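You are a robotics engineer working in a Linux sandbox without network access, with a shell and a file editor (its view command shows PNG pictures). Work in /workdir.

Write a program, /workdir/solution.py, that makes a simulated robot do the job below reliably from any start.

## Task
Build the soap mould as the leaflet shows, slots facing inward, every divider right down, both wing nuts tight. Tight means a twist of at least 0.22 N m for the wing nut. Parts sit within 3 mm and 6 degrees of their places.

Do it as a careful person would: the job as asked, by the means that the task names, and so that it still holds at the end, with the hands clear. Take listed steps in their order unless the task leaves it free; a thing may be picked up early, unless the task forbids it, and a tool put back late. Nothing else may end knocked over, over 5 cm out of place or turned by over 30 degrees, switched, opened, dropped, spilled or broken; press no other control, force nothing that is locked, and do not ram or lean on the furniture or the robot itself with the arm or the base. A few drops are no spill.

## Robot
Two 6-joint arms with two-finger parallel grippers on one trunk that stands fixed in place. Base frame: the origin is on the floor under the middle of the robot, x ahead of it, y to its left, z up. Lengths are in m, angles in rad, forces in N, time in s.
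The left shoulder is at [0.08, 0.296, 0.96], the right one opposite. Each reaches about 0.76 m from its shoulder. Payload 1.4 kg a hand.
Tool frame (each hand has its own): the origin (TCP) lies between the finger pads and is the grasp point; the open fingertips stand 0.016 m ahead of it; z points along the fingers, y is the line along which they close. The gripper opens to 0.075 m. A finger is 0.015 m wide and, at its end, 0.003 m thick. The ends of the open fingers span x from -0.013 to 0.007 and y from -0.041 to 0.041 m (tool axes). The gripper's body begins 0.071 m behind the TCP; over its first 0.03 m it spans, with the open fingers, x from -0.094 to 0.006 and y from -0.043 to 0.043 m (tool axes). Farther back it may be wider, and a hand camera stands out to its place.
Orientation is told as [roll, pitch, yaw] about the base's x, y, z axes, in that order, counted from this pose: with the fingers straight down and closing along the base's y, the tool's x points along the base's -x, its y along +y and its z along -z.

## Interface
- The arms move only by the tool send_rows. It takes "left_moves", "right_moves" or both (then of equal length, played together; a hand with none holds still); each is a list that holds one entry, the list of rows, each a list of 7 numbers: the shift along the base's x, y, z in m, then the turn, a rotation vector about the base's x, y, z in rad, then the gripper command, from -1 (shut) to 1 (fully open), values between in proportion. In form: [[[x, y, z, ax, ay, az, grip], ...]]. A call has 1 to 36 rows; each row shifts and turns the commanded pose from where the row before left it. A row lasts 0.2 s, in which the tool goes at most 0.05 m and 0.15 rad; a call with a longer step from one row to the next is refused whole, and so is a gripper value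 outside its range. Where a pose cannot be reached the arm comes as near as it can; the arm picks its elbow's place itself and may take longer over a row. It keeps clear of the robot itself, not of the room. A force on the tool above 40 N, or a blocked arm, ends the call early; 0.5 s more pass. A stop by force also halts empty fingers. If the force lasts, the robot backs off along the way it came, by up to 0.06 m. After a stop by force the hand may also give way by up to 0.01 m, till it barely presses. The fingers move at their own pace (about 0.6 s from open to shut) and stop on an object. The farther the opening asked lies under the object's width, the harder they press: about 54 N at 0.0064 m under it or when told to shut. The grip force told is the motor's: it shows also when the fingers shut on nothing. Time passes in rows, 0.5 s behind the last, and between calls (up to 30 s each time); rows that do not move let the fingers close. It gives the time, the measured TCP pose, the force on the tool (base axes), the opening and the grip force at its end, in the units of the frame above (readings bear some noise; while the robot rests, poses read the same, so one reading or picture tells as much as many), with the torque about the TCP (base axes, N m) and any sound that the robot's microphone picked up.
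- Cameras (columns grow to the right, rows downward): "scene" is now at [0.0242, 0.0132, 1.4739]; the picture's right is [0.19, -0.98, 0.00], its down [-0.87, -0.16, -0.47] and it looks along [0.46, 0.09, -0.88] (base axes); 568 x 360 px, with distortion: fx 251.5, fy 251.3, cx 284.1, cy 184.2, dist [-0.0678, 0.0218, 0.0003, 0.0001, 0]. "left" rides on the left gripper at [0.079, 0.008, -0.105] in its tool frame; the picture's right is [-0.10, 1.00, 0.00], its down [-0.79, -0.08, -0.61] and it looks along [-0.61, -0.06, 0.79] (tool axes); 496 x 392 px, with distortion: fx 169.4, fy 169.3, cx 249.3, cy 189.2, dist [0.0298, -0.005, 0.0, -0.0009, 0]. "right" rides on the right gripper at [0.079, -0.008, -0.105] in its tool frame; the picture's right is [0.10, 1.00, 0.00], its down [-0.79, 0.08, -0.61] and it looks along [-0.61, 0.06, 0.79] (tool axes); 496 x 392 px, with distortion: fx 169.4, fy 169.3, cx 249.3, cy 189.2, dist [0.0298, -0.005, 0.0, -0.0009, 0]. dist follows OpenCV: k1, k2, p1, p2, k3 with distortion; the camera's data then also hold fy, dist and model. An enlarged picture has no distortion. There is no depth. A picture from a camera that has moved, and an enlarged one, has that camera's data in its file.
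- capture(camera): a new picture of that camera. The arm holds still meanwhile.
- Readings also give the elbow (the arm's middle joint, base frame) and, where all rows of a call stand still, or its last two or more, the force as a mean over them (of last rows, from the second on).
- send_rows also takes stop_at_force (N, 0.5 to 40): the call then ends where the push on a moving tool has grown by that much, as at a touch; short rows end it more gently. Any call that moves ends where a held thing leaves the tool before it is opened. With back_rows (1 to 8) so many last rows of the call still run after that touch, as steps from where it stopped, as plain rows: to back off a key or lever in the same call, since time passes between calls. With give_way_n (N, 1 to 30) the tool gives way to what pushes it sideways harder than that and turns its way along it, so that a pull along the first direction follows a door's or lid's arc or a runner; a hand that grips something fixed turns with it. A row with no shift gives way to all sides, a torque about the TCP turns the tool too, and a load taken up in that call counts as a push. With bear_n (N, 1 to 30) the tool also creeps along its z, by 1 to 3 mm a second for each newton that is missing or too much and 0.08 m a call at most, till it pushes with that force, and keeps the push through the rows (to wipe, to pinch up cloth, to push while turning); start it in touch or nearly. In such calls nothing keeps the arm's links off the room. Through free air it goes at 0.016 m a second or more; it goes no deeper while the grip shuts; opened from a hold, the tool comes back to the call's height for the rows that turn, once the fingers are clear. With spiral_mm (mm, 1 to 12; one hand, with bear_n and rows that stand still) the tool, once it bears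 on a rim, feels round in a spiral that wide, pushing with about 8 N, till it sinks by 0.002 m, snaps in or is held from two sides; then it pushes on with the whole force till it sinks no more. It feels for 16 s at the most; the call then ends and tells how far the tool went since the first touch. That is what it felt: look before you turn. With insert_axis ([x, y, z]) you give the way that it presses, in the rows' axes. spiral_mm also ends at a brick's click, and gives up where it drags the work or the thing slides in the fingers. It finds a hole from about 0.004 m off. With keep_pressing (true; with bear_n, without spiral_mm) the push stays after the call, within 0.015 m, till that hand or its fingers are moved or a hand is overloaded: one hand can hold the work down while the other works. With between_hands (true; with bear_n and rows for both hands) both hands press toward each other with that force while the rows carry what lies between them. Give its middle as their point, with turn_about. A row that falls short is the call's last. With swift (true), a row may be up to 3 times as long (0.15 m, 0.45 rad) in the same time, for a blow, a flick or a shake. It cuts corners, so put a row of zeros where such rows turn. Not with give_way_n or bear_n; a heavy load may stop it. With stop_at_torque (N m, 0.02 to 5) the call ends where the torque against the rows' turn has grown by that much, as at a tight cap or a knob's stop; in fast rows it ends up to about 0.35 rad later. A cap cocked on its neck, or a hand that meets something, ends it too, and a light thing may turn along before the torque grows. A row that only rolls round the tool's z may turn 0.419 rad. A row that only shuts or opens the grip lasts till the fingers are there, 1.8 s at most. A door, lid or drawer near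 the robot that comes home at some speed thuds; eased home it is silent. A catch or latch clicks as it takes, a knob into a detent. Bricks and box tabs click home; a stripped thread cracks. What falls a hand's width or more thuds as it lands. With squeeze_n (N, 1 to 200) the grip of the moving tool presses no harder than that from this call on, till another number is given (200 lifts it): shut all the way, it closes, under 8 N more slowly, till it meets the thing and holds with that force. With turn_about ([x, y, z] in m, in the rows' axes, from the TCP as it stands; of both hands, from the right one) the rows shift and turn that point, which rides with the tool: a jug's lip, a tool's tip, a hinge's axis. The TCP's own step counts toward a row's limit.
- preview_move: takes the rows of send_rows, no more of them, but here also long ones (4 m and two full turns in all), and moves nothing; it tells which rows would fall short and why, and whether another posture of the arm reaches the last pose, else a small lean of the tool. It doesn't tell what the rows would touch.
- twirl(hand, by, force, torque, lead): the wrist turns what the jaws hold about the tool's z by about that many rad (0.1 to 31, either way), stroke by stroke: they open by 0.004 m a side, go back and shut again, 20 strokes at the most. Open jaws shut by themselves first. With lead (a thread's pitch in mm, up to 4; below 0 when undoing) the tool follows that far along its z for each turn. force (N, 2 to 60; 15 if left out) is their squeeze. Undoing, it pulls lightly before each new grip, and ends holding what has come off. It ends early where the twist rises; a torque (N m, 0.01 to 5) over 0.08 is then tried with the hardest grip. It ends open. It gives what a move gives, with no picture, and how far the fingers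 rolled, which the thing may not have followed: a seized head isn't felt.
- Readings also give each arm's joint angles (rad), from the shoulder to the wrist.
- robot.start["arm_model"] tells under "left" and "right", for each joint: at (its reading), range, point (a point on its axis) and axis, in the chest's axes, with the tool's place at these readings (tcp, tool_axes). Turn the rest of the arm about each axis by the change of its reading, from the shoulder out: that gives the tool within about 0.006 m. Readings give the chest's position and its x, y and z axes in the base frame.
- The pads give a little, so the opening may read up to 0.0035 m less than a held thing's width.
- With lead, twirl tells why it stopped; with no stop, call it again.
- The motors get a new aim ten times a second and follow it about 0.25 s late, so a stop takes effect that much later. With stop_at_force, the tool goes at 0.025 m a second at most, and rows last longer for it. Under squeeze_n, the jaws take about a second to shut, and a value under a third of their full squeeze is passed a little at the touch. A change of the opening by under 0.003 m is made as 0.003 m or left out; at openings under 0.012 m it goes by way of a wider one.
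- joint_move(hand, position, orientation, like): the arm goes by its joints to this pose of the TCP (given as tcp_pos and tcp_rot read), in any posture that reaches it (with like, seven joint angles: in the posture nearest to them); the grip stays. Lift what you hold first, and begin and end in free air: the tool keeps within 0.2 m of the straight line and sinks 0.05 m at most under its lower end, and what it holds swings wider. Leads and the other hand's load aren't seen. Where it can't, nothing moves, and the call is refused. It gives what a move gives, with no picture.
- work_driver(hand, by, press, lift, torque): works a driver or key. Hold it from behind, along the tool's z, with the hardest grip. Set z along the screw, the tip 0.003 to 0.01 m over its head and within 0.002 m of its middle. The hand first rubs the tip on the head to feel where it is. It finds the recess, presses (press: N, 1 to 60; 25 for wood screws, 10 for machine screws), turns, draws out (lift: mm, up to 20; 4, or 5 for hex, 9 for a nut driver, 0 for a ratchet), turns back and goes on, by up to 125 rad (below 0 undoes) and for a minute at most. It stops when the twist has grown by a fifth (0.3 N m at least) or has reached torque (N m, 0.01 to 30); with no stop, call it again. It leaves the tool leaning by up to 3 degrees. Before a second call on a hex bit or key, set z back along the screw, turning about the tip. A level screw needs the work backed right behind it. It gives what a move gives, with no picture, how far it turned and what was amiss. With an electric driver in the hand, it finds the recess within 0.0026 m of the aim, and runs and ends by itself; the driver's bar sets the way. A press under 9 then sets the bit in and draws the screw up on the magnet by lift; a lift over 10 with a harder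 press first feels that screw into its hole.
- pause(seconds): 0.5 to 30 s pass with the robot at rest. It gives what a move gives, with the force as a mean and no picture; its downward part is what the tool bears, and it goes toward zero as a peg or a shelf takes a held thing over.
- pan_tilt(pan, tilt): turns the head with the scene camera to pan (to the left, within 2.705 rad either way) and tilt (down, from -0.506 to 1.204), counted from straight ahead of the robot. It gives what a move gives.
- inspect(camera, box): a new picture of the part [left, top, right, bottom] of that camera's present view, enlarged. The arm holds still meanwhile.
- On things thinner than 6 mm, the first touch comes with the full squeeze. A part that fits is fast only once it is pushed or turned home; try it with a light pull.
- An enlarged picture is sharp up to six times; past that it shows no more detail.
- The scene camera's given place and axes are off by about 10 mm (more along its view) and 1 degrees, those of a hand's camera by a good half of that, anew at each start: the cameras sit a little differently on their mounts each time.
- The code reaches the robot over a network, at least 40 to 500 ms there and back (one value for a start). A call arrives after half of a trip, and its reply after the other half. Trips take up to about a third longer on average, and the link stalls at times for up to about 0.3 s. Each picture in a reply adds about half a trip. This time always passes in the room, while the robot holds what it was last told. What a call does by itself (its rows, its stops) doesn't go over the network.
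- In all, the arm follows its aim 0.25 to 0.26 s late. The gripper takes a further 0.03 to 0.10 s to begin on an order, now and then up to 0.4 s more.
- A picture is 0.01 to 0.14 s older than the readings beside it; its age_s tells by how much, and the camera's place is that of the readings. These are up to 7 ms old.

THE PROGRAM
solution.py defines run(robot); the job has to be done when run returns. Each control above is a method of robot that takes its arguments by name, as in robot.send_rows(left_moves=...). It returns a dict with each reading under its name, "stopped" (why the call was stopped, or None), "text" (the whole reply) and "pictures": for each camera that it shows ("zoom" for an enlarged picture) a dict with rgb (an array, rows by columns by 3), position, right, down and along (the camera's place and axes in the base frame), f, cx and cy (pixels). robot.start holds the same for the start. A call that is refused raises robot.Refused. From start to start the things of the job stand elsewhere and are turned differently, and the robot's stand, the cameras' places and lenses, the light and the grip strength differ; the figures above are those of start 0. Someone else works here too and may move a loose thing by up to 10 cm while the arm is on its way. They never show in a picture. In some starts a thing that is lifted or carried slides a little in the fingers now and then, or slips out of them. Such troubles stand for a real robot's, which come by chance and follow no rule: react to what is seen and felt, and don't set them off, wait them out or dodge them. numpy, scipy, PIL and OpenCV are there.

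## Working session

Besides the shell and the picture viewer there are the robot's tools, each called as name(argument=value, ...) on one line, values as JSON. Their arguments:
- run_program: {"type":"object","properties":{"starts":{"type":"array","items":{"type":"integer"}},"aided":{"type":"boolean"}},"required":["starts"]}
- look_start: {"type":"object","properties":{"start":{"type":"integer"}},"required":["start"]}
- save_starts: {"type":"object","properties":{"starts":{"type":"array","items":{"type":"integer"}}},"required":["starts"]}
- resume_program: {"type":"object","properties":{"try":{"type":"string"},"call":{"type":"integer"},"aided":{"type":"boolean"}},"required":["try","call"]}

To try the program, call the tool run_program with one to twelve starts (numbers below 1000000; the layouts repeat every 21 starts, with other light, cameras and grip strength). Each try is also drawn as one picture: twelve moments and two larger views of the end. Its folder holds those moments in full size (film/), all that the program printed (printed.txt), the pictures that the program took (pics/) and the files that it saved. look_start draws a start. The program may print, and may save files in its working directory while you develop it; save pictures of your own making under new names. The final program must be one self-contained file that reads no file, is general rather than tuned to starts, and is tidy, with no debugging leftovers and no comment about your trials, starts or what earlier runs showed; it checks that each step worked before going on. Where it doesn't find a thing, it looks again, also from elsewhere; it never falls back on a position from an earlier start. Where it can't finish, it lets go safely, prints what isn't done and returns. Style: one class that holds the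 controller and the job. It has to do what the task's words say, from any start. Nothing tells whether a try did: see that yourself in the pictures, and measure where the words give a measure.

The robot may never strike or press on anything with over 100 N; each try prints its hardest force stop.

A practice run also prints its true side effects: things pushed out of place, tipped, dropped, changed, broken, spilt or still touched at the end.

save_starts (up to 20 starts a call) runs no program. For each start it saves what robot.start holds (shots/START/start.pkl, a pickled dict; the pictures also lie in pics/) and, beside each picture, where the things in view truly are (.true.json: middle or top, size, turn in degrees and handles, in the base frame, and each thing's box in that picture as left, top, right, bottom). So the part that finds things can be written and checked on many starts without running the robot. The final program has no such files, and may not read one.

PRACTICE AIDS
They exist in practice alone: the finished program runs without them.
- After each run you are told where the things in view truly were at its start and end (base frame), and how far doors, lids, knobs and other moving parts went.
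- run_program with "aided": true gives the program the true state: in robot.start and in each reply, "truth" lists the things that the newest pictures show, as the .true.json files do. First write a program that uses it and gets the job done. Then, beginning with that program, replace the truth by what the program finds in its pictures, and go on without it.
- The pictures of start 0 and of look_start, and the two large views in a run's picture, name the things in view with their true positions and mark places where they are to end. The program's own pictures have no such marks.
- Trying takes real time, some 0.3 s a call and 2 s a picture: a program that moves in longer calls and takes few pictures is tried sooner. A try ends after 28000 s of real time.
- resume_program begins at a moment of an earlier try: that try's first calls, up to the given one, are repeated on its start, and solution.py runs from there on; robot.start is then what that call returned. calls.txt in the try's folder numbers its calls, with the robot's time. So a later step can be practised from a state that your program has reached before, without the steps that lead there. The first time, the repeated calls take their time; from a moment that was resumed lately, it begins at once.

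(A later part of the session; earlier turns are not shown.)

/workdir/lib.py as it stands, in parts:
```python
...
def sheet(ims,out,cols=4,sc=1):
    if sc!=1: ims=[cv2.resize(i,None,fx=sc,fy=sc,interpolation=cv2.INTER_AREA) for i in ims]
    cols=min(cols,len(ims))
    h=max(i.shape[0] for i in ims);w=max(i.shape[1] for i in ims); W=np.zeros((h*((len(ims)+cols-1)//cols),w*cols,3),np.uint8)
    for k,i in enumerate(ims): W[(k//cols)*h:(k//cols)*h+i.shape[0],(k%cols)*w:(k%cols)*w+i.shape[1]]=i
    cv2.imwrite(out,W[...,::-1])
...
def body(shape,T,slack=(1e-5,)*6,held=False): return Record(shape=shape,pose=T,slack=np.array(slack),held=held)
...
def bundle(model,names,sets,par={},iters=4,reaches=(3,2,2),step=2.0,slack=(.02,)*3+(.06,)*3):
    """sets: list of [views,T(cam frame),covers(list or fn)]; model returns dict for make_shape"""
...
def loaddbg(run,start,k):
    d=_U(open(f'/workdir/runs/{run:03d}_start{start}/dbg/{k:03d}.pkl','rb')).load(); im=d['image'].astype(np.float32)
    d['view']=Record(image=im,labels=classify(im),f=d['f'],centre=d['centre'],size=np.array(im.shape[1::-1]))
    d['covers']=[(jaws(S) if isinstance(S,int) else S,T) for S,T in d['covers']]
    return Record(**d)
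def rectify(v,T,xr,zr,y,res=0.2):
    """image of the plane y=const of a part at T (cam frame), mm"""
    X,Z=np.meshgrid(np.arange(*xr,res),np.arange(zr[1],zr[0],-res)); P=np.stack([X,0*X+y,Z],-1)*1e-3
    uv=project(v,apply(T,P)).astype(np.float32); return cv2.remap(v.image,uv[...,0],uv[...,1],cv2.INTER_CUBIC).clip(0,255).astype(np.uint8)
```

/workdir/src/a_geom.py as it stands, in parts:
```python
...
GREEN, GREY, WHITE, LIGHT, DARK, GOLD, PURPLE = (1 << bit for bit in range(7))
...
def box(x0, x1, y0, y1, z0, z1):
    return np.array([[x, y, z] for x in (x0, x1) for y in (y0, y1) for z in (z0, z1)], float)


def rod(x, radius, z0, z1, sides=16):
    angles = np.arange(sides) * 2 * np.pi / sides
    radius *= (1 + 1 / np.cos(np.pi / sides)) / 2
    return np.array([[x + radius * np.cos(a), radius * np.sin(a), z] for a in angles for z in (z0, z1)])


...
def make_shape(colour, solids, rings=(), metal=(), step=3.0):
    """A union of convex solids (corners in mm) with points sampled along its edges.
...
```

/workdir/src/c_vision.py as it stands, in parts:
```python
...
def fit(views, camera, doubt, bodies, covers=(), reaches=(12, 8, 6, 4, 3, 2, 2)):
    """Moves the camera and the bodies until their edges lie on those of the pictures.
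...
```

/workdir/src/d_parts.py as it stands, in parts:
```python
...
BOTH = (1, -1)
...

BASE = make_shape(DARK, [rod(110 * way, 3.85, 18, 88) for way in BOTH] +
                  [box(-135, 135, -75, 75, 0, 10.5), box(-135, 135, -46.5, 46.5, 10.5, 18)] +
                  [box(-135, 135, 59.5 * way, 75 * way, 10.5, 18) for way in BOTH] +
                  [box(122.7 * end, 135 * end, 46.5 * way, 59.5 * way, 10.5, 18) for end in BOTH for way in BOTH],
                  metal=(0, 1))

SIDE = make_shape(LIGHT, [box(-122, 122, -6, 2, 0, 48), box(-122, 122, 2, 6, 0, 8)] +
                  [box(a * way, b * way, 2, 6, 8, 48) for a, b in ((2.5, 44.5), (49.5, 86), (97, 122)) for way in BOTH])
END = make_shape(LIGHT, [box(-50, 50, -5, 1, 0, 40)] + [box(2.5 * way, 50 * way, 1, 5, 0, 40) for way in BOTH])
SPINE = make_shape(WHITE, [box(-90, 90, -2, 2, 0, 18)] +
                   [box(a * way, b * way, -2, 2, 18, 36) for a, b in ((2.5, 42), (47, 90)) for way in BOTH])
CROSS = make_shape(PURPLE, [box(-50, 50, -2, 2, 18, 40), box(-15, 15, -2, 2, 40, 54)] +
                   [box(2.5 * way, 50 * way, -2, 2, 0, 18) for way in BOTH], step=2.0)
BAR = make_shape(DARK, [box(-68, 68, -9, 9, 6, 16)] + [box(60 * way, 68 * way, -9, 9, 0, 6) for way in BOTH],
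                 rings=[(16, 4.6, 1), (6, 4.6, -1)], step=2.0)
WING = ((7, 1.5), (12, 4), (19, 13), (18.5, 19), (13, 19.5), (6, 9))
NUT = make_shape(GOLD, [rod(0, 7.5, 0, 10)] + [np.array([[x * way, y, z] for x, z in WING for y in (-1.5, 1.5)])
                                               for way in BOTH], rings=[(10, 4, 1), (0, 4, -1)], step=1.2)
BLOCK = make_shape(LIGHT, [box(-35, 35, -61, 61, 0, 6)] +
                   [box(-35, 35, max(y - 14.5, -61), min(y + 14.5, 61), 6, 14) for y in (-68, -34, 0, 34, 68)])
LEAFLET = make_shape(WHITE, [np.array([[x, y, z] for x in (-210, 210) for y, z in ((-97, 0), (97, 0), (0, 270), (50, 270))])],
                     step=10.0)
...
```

View /workdir/v/m.png

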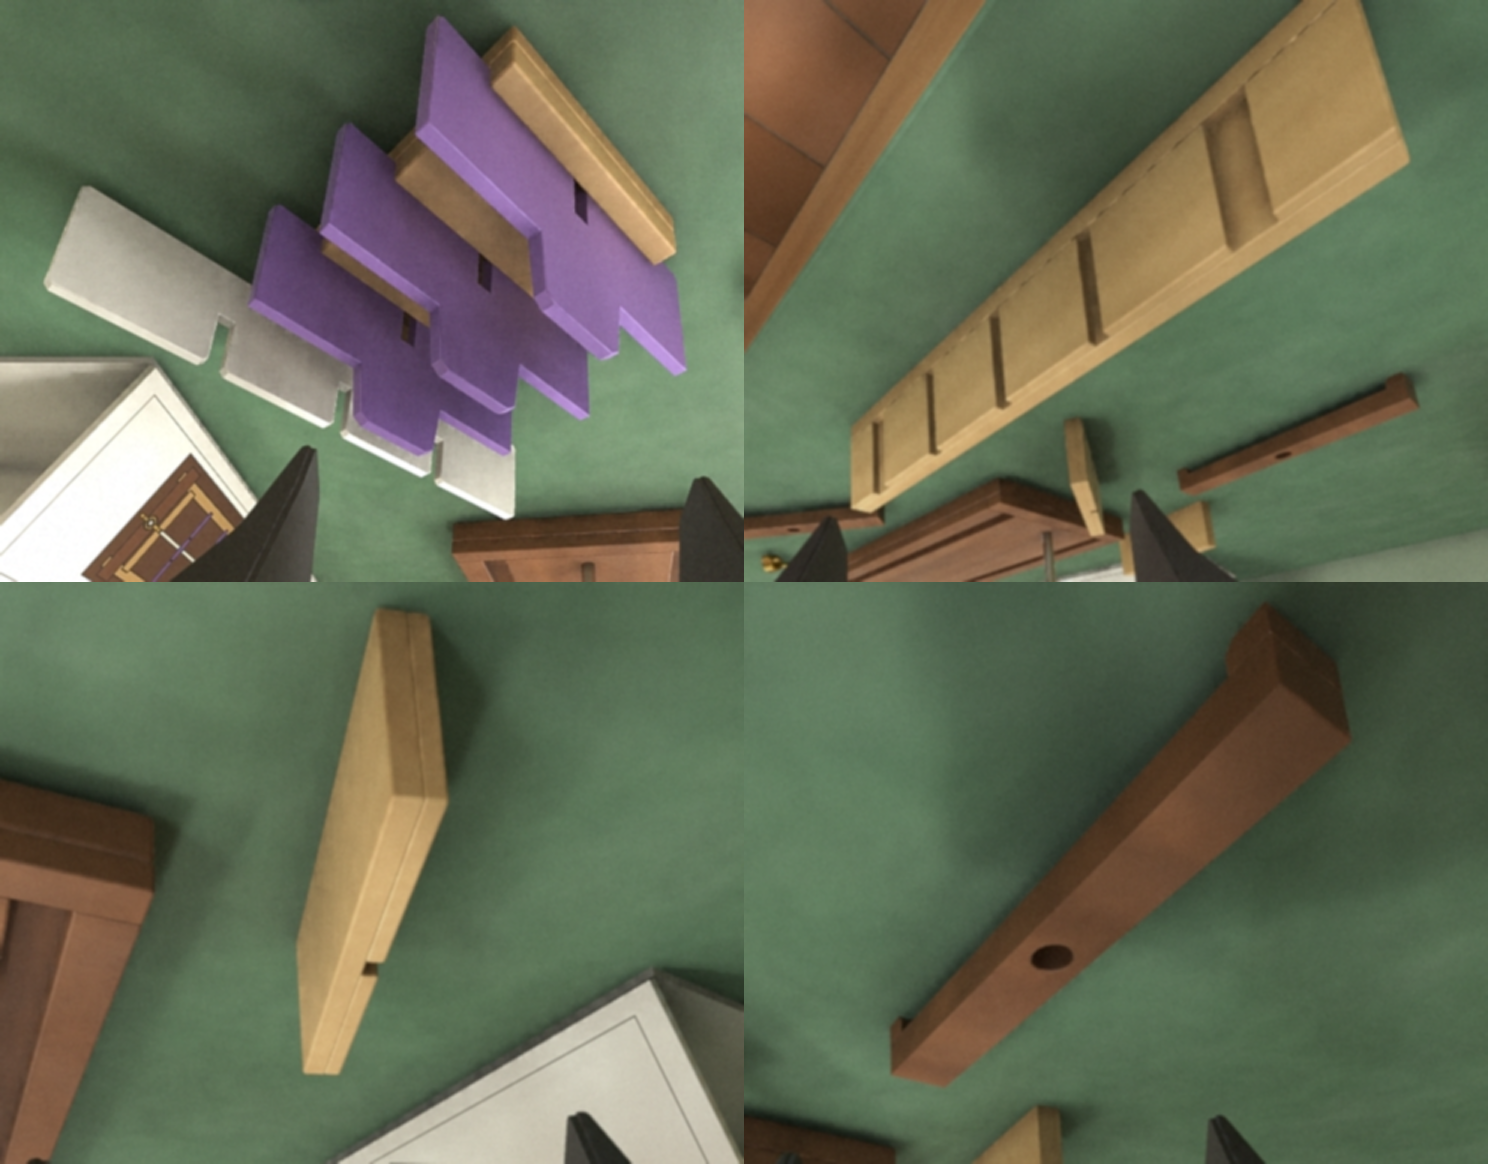

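```bash
cd /workdir && export OMP_NUM_THREADS=1 OPENBLAS_NUM_THREADS=1 && cat > t15.py <<'E'
from lib import *
import models as M
def sets(ks,shape,run=15,st=0):
    out=[]
    for k in ks:
        d=loaddbg(run,st,k)
        for i,(S,T) in enumerate(d.scene):
            if S is shape: out.append([[d.view],T,d.covers+[x for j,x in enumerate(d.scene) if j!=i]])
    return out
if __name__=='__main__':
    s=sets(range(5,13),SIDE); p,S=bundle(M.side,['t','b','c0','c1','c2','e0','e1','w'],s,dict(c1=42,c2=47,e0=85,e1=96),iters=5)
    ims=[rectify(s[k][0][0],s[k][1],(-128,128),(-4,52),6) for k in (1,3)]
    s=sets(range(22,30),END); p,S=bundle(M.end,['t','c','w','H'],s)
    s=sets(range(1,5),SPINE); p,S=bundle(M.longdiv,['b','c0','c1','c2','w','H'],s)
    a=rectify(s[2][0][0],s[2][1],(-95,95),(-4,40),-2); ims.append(a)
    s=sets(range(1,5),CROSS); p,S=bundle(M.cross,['b','c','tw','T','w','H'],s,dict(H=36),reaches=(6,4,3,2))
    ims.append(np.hstack([rectify(s[k][0][0],s[k][1],(-55,55),(-4,58),-2) for k in (8,5)]))
    s=sets(range(13,22),BAR); p,S=bundle(M.bar,['W','H','b','l','r'],s,reaches=(6,4,3,2))
    s=sets(range(30,38),NUT); p,S=bundle(M.nut,['r','h','t','x0','z0','x1','z1','x2','z2','x3','z3','x4','z4','x5','z5'],s,step=1,reaches=(6,4,3,2))
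    ims.append(np.hstack([rectify(s[k][0][0],s[k][1],(-22,22),(-3,23),y,0.1) for k,y in ((1,1.5),(5,1.5))]))
    sheet(ims,'v/m.png',1)
E
python3 t15.py
```

```text
{'t': 2.05, 'b': 8.04, 'c0': 2.74, 'c1': 41.65, 'c2': 47.18, 'e0': 86.32, 'e1': 97.62, 'w': 6.04} [0.04 0.1  0.04 0.05 0.05 0.05 0.05 0.02]
rms 0.27 match [0.99 0.99 1.   1.   1.   1.   1.   1.  ]
{'t': 1.0, 'c': 2.7, 'w': 4.96, 'H': 39.49} [0.09 0.05 0.01 0.13]
rms 0.27 match [0.98 0.99 0.99 0.99 1.   1.   1.   1.  ]
{'b': 17.01, 'c0': 2.77, 'c1': 41.72, 'c2': 47.02, 'w': 2.08, 'H': 35.44} [0.21 0.07 0.08 0.07 0.02 0.27]
rms 0.29 match [0.92 0.97 0.98 0.99]
{'b': 18.27, 'c': 2.61, 'tw': 14.83, 'T': 53.33, 'w': 2.04, 'H': 35.4} [0.26 0.05 0.05 0.32 0.01 0.24]
rms 0.31 match [0.78 0.85 0.9  0.9  0.91 0.91 0.92 0.92 0.92 0.94 0.95 0.96]
{'W': 9.03, 'H': 15.28, 'b': 5.6, 'l': 60.01, 'r': 4.6} [0.02 0.12 0.1  0.09 0.03]
rms 0.24 match [0.55 0.75 0.8  0.87 0.91 0.91 0.95 0.99 0.99]
{'r': 7.46, 'h': 9.66, 't': 1.51, 'x0': 6.68, 'z0': 2.29, 'x1': 11.29, 'z1': 3.75, 'x2': 17.95, 'z2': 12.41, 'x3': 17.45, 'z3': 18.13, 'x4': 13.03, 'z4': 19.01, 'x5': 4.76, 'z5': 8.71} [0.06 0.09 0.02 1.35 0.43 0.12 0.08 0.15 0.12 0.15 0.16 0.12 0.17 0.87 1.11]
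rms 0.69 match [0.7  0.74 0.77 0.79 0.84 0.85 0.87 0.95]
```

View /workdir/v/m.png

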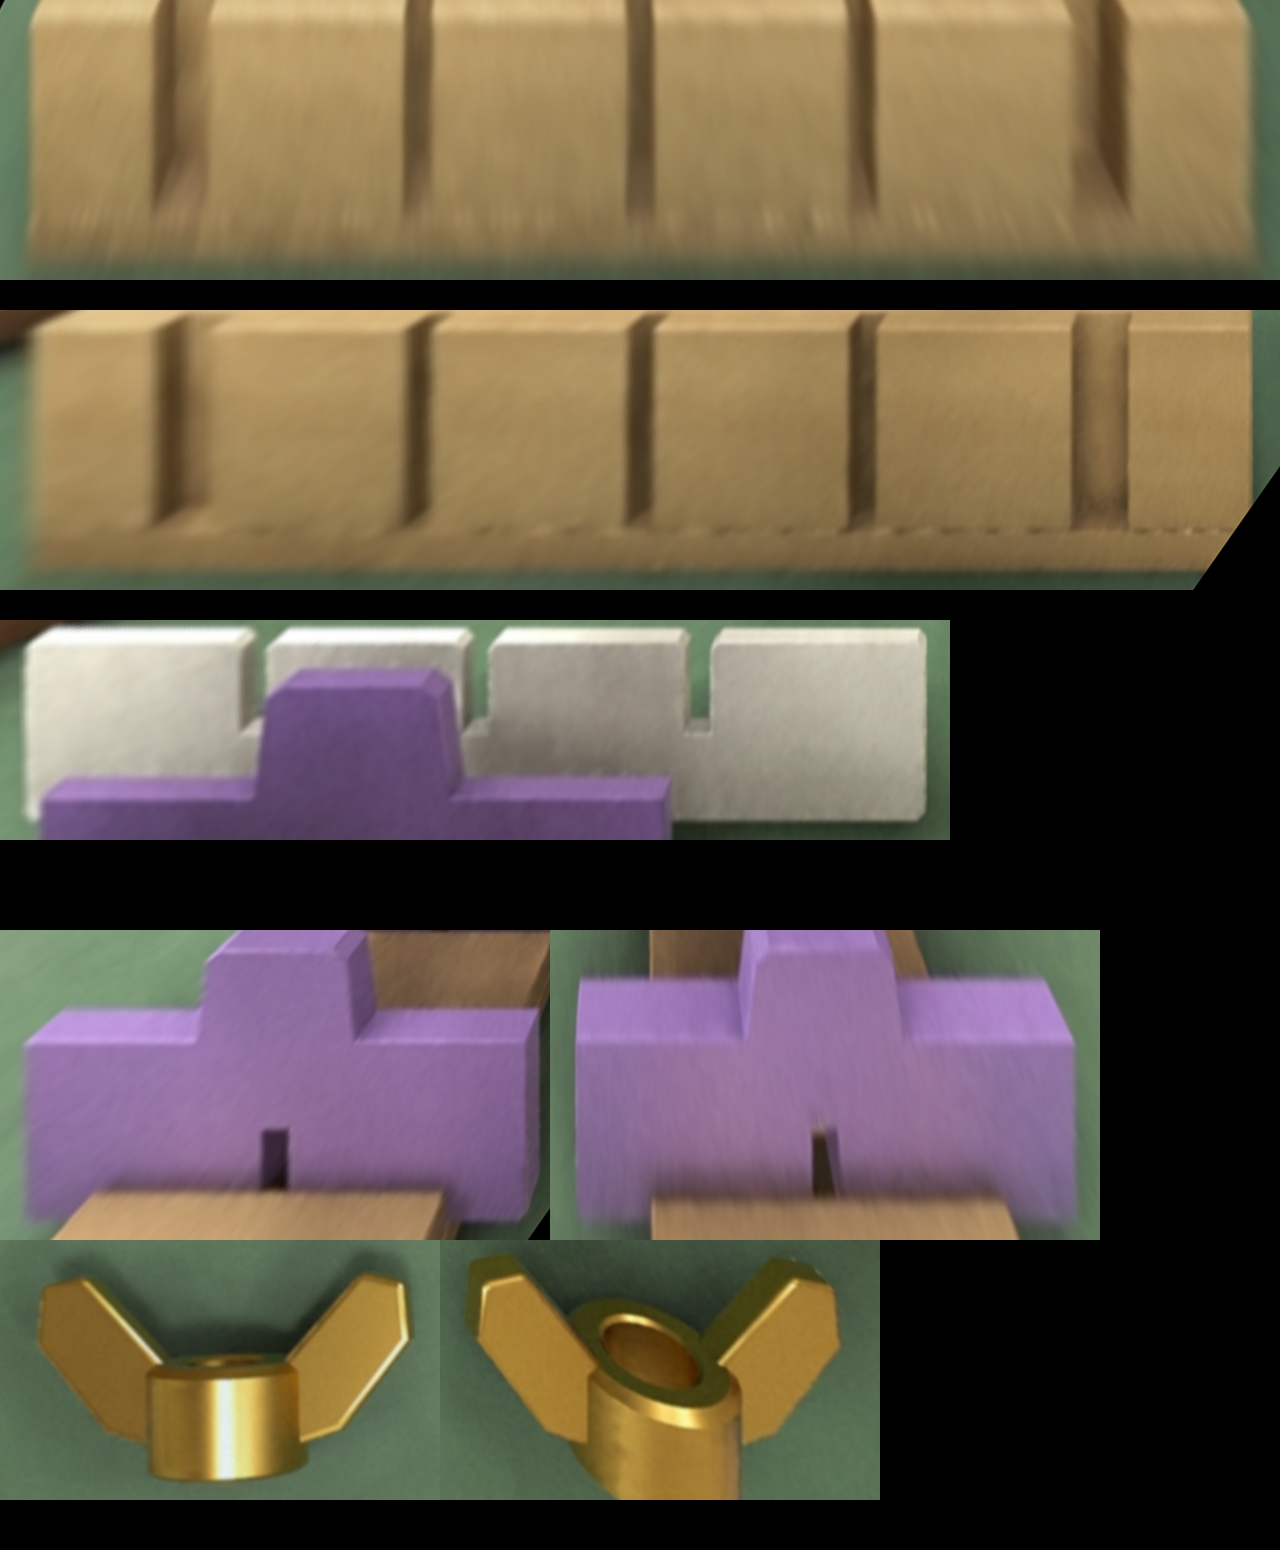

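```bash
cd /workdir && export OMP_NUM_THREADS=1 OPENBLAS_NUM_THREADS=1 && python3 - <<'E'
s=open('src/d_parts.py').read()
a=s.index('BASE = make_shape'); b=s.index('LEAFLET = make')
s=s[:a]+'''BASE = make_shape(DARK, [rod(110 * way, 3.85, 18, 88) for way in BOTH] +
                  [box(-135, 135, -75, 75, 0, 10), box(-135, 135, -46.3, 46.3, 10, 18)] +
                  [box(-135, 135, 59.7 * way, 75 * way, 10, 18) for way in BOTH] +
                  [box(122.7 * end, 135 * end, 46.3 * way, 59.7 * way, 10, 18) for end in BOTH for way in BOTH],
                  metal=(0, 1))
SIDE = make_shape(LIGHT, [box(-122, 122, -6, 2, 0, 48), box(-122, 122, 2, 6, 0, 8)] +
                  [box(a * way, b * way, 2, 6, 8, 48) for a, b in ((2.7, 41.8), (47.2, 86.3), (97.7, 122)) for way in BOTH])
END = make_shape(LIGHT, [box(-50, 50, -5, 1, 0, 40)] + [box(2.7 * way, 50 * way, 1, 5, 0, 40) for way in BOTH], step=2.0)
SPINE = make_shape(WHITE, [box(-90, 90, -2, 2, 0, 17.5)] +
                   [box(a * way, b * way, -2, 2, 17.5, 36) for a, b in ((2.7, 41.8), (47.2, 90)) for way in BOTH])
CROSS = make_shape(PURPLE, [box(-50, 50, -2, 2, 18.5, 36), upright_plate(((-16, 36), (-14, 54), (14, 54), (16, 36)), 2)] +
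                   [box(2.7 * way, 50 * way, -2, 2, 0, 18.5) for way in BOTH], step=2.0)
BAR = make_shape(DARK, [box(-68, 68, -9, 9, 6, 16)] + [box(60 * way, 68 * way, -9, 9, 0, 6) for way in BOTH],
                 rings=[(16, 4.6, 1), (6, 4.6, -1)], step=2.0)
WING = np.array([(6, 2.5), (11.7, 4), (18.6, 13), (18.2, 18.5), (14.2, 19.8), (6, 10.2)])
NUT = make_shape(GOLD, [rod(0, 7.5, 0, 10)] + [upright_plate(WING * (way, 1), 1.5) for way in BOTH],
                 rings=[(10, 4.2, 1), (0, 4.2, -1)], step=1.2)
BLOCK = make_shape(LIGHT, [box(-35, 35, -61, 61, 0, 6)] +
                   [box(-35, 35, max(y - 14.3, -61), min(y + 14.3, 61), 6, 14) for y in (-68, -34, 0, 34, 68)])
'''+s[b:]
open('src/d_parts.py','w').write(s)
s=open('src/a_geom.py').read()
s=s.replace('''def rod(''','''def upright_plate(outline, half):
    return np.array([[x, y, z] for x, z in outline for y in (-half, half)], float)


def rod(''')
open('src/a_geom.py','w').write(s)
E
python3 - <<'E'
from t15 import *
for S,ks in ((SIDE,range(5,13)),(END,range(22,30)),(BAR,range(13,22)),(SPINE,range(1,5))):
    out=[]
    for k in (0.97,0.985,1,1.015,1.03,1.045):
        r=[]
        for st in sets(ks,S):
            v=st[0][0]; v.f*=k; T=st[1].copy(); T[2,3]*=k
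            b=body(S,T,(.02,)*3+(.06,)*3,True); res=fit([v],np.eye(4),WIDE,[b],st[2],(6,4,3,2,2,2))
            R=np.concatenate([s.miss[s.counts] for _,s in res.searches]);W=np.concatenate([s.trust[s.counts] for _,s in res.searches]); r.append(np.sqrt((W*R*R).sum()/W.sum()))
        out.append(np.mean(r))
    print(S.name,np.array(out).round(3).tolist())
E
```

```text
long side [0.2, 0.181, 0.161, 0.147, 0.153, 0.173]
short end [0.26, 0.242, 0.235, 0.243, 0.259, 0.278]
clamp bar [0.289, 0.264, 0.236, 0.235, 0.246, 0.262]
long divider [0.228, 0.208, 0.205, 0.215, 0.232, 0.252]
```

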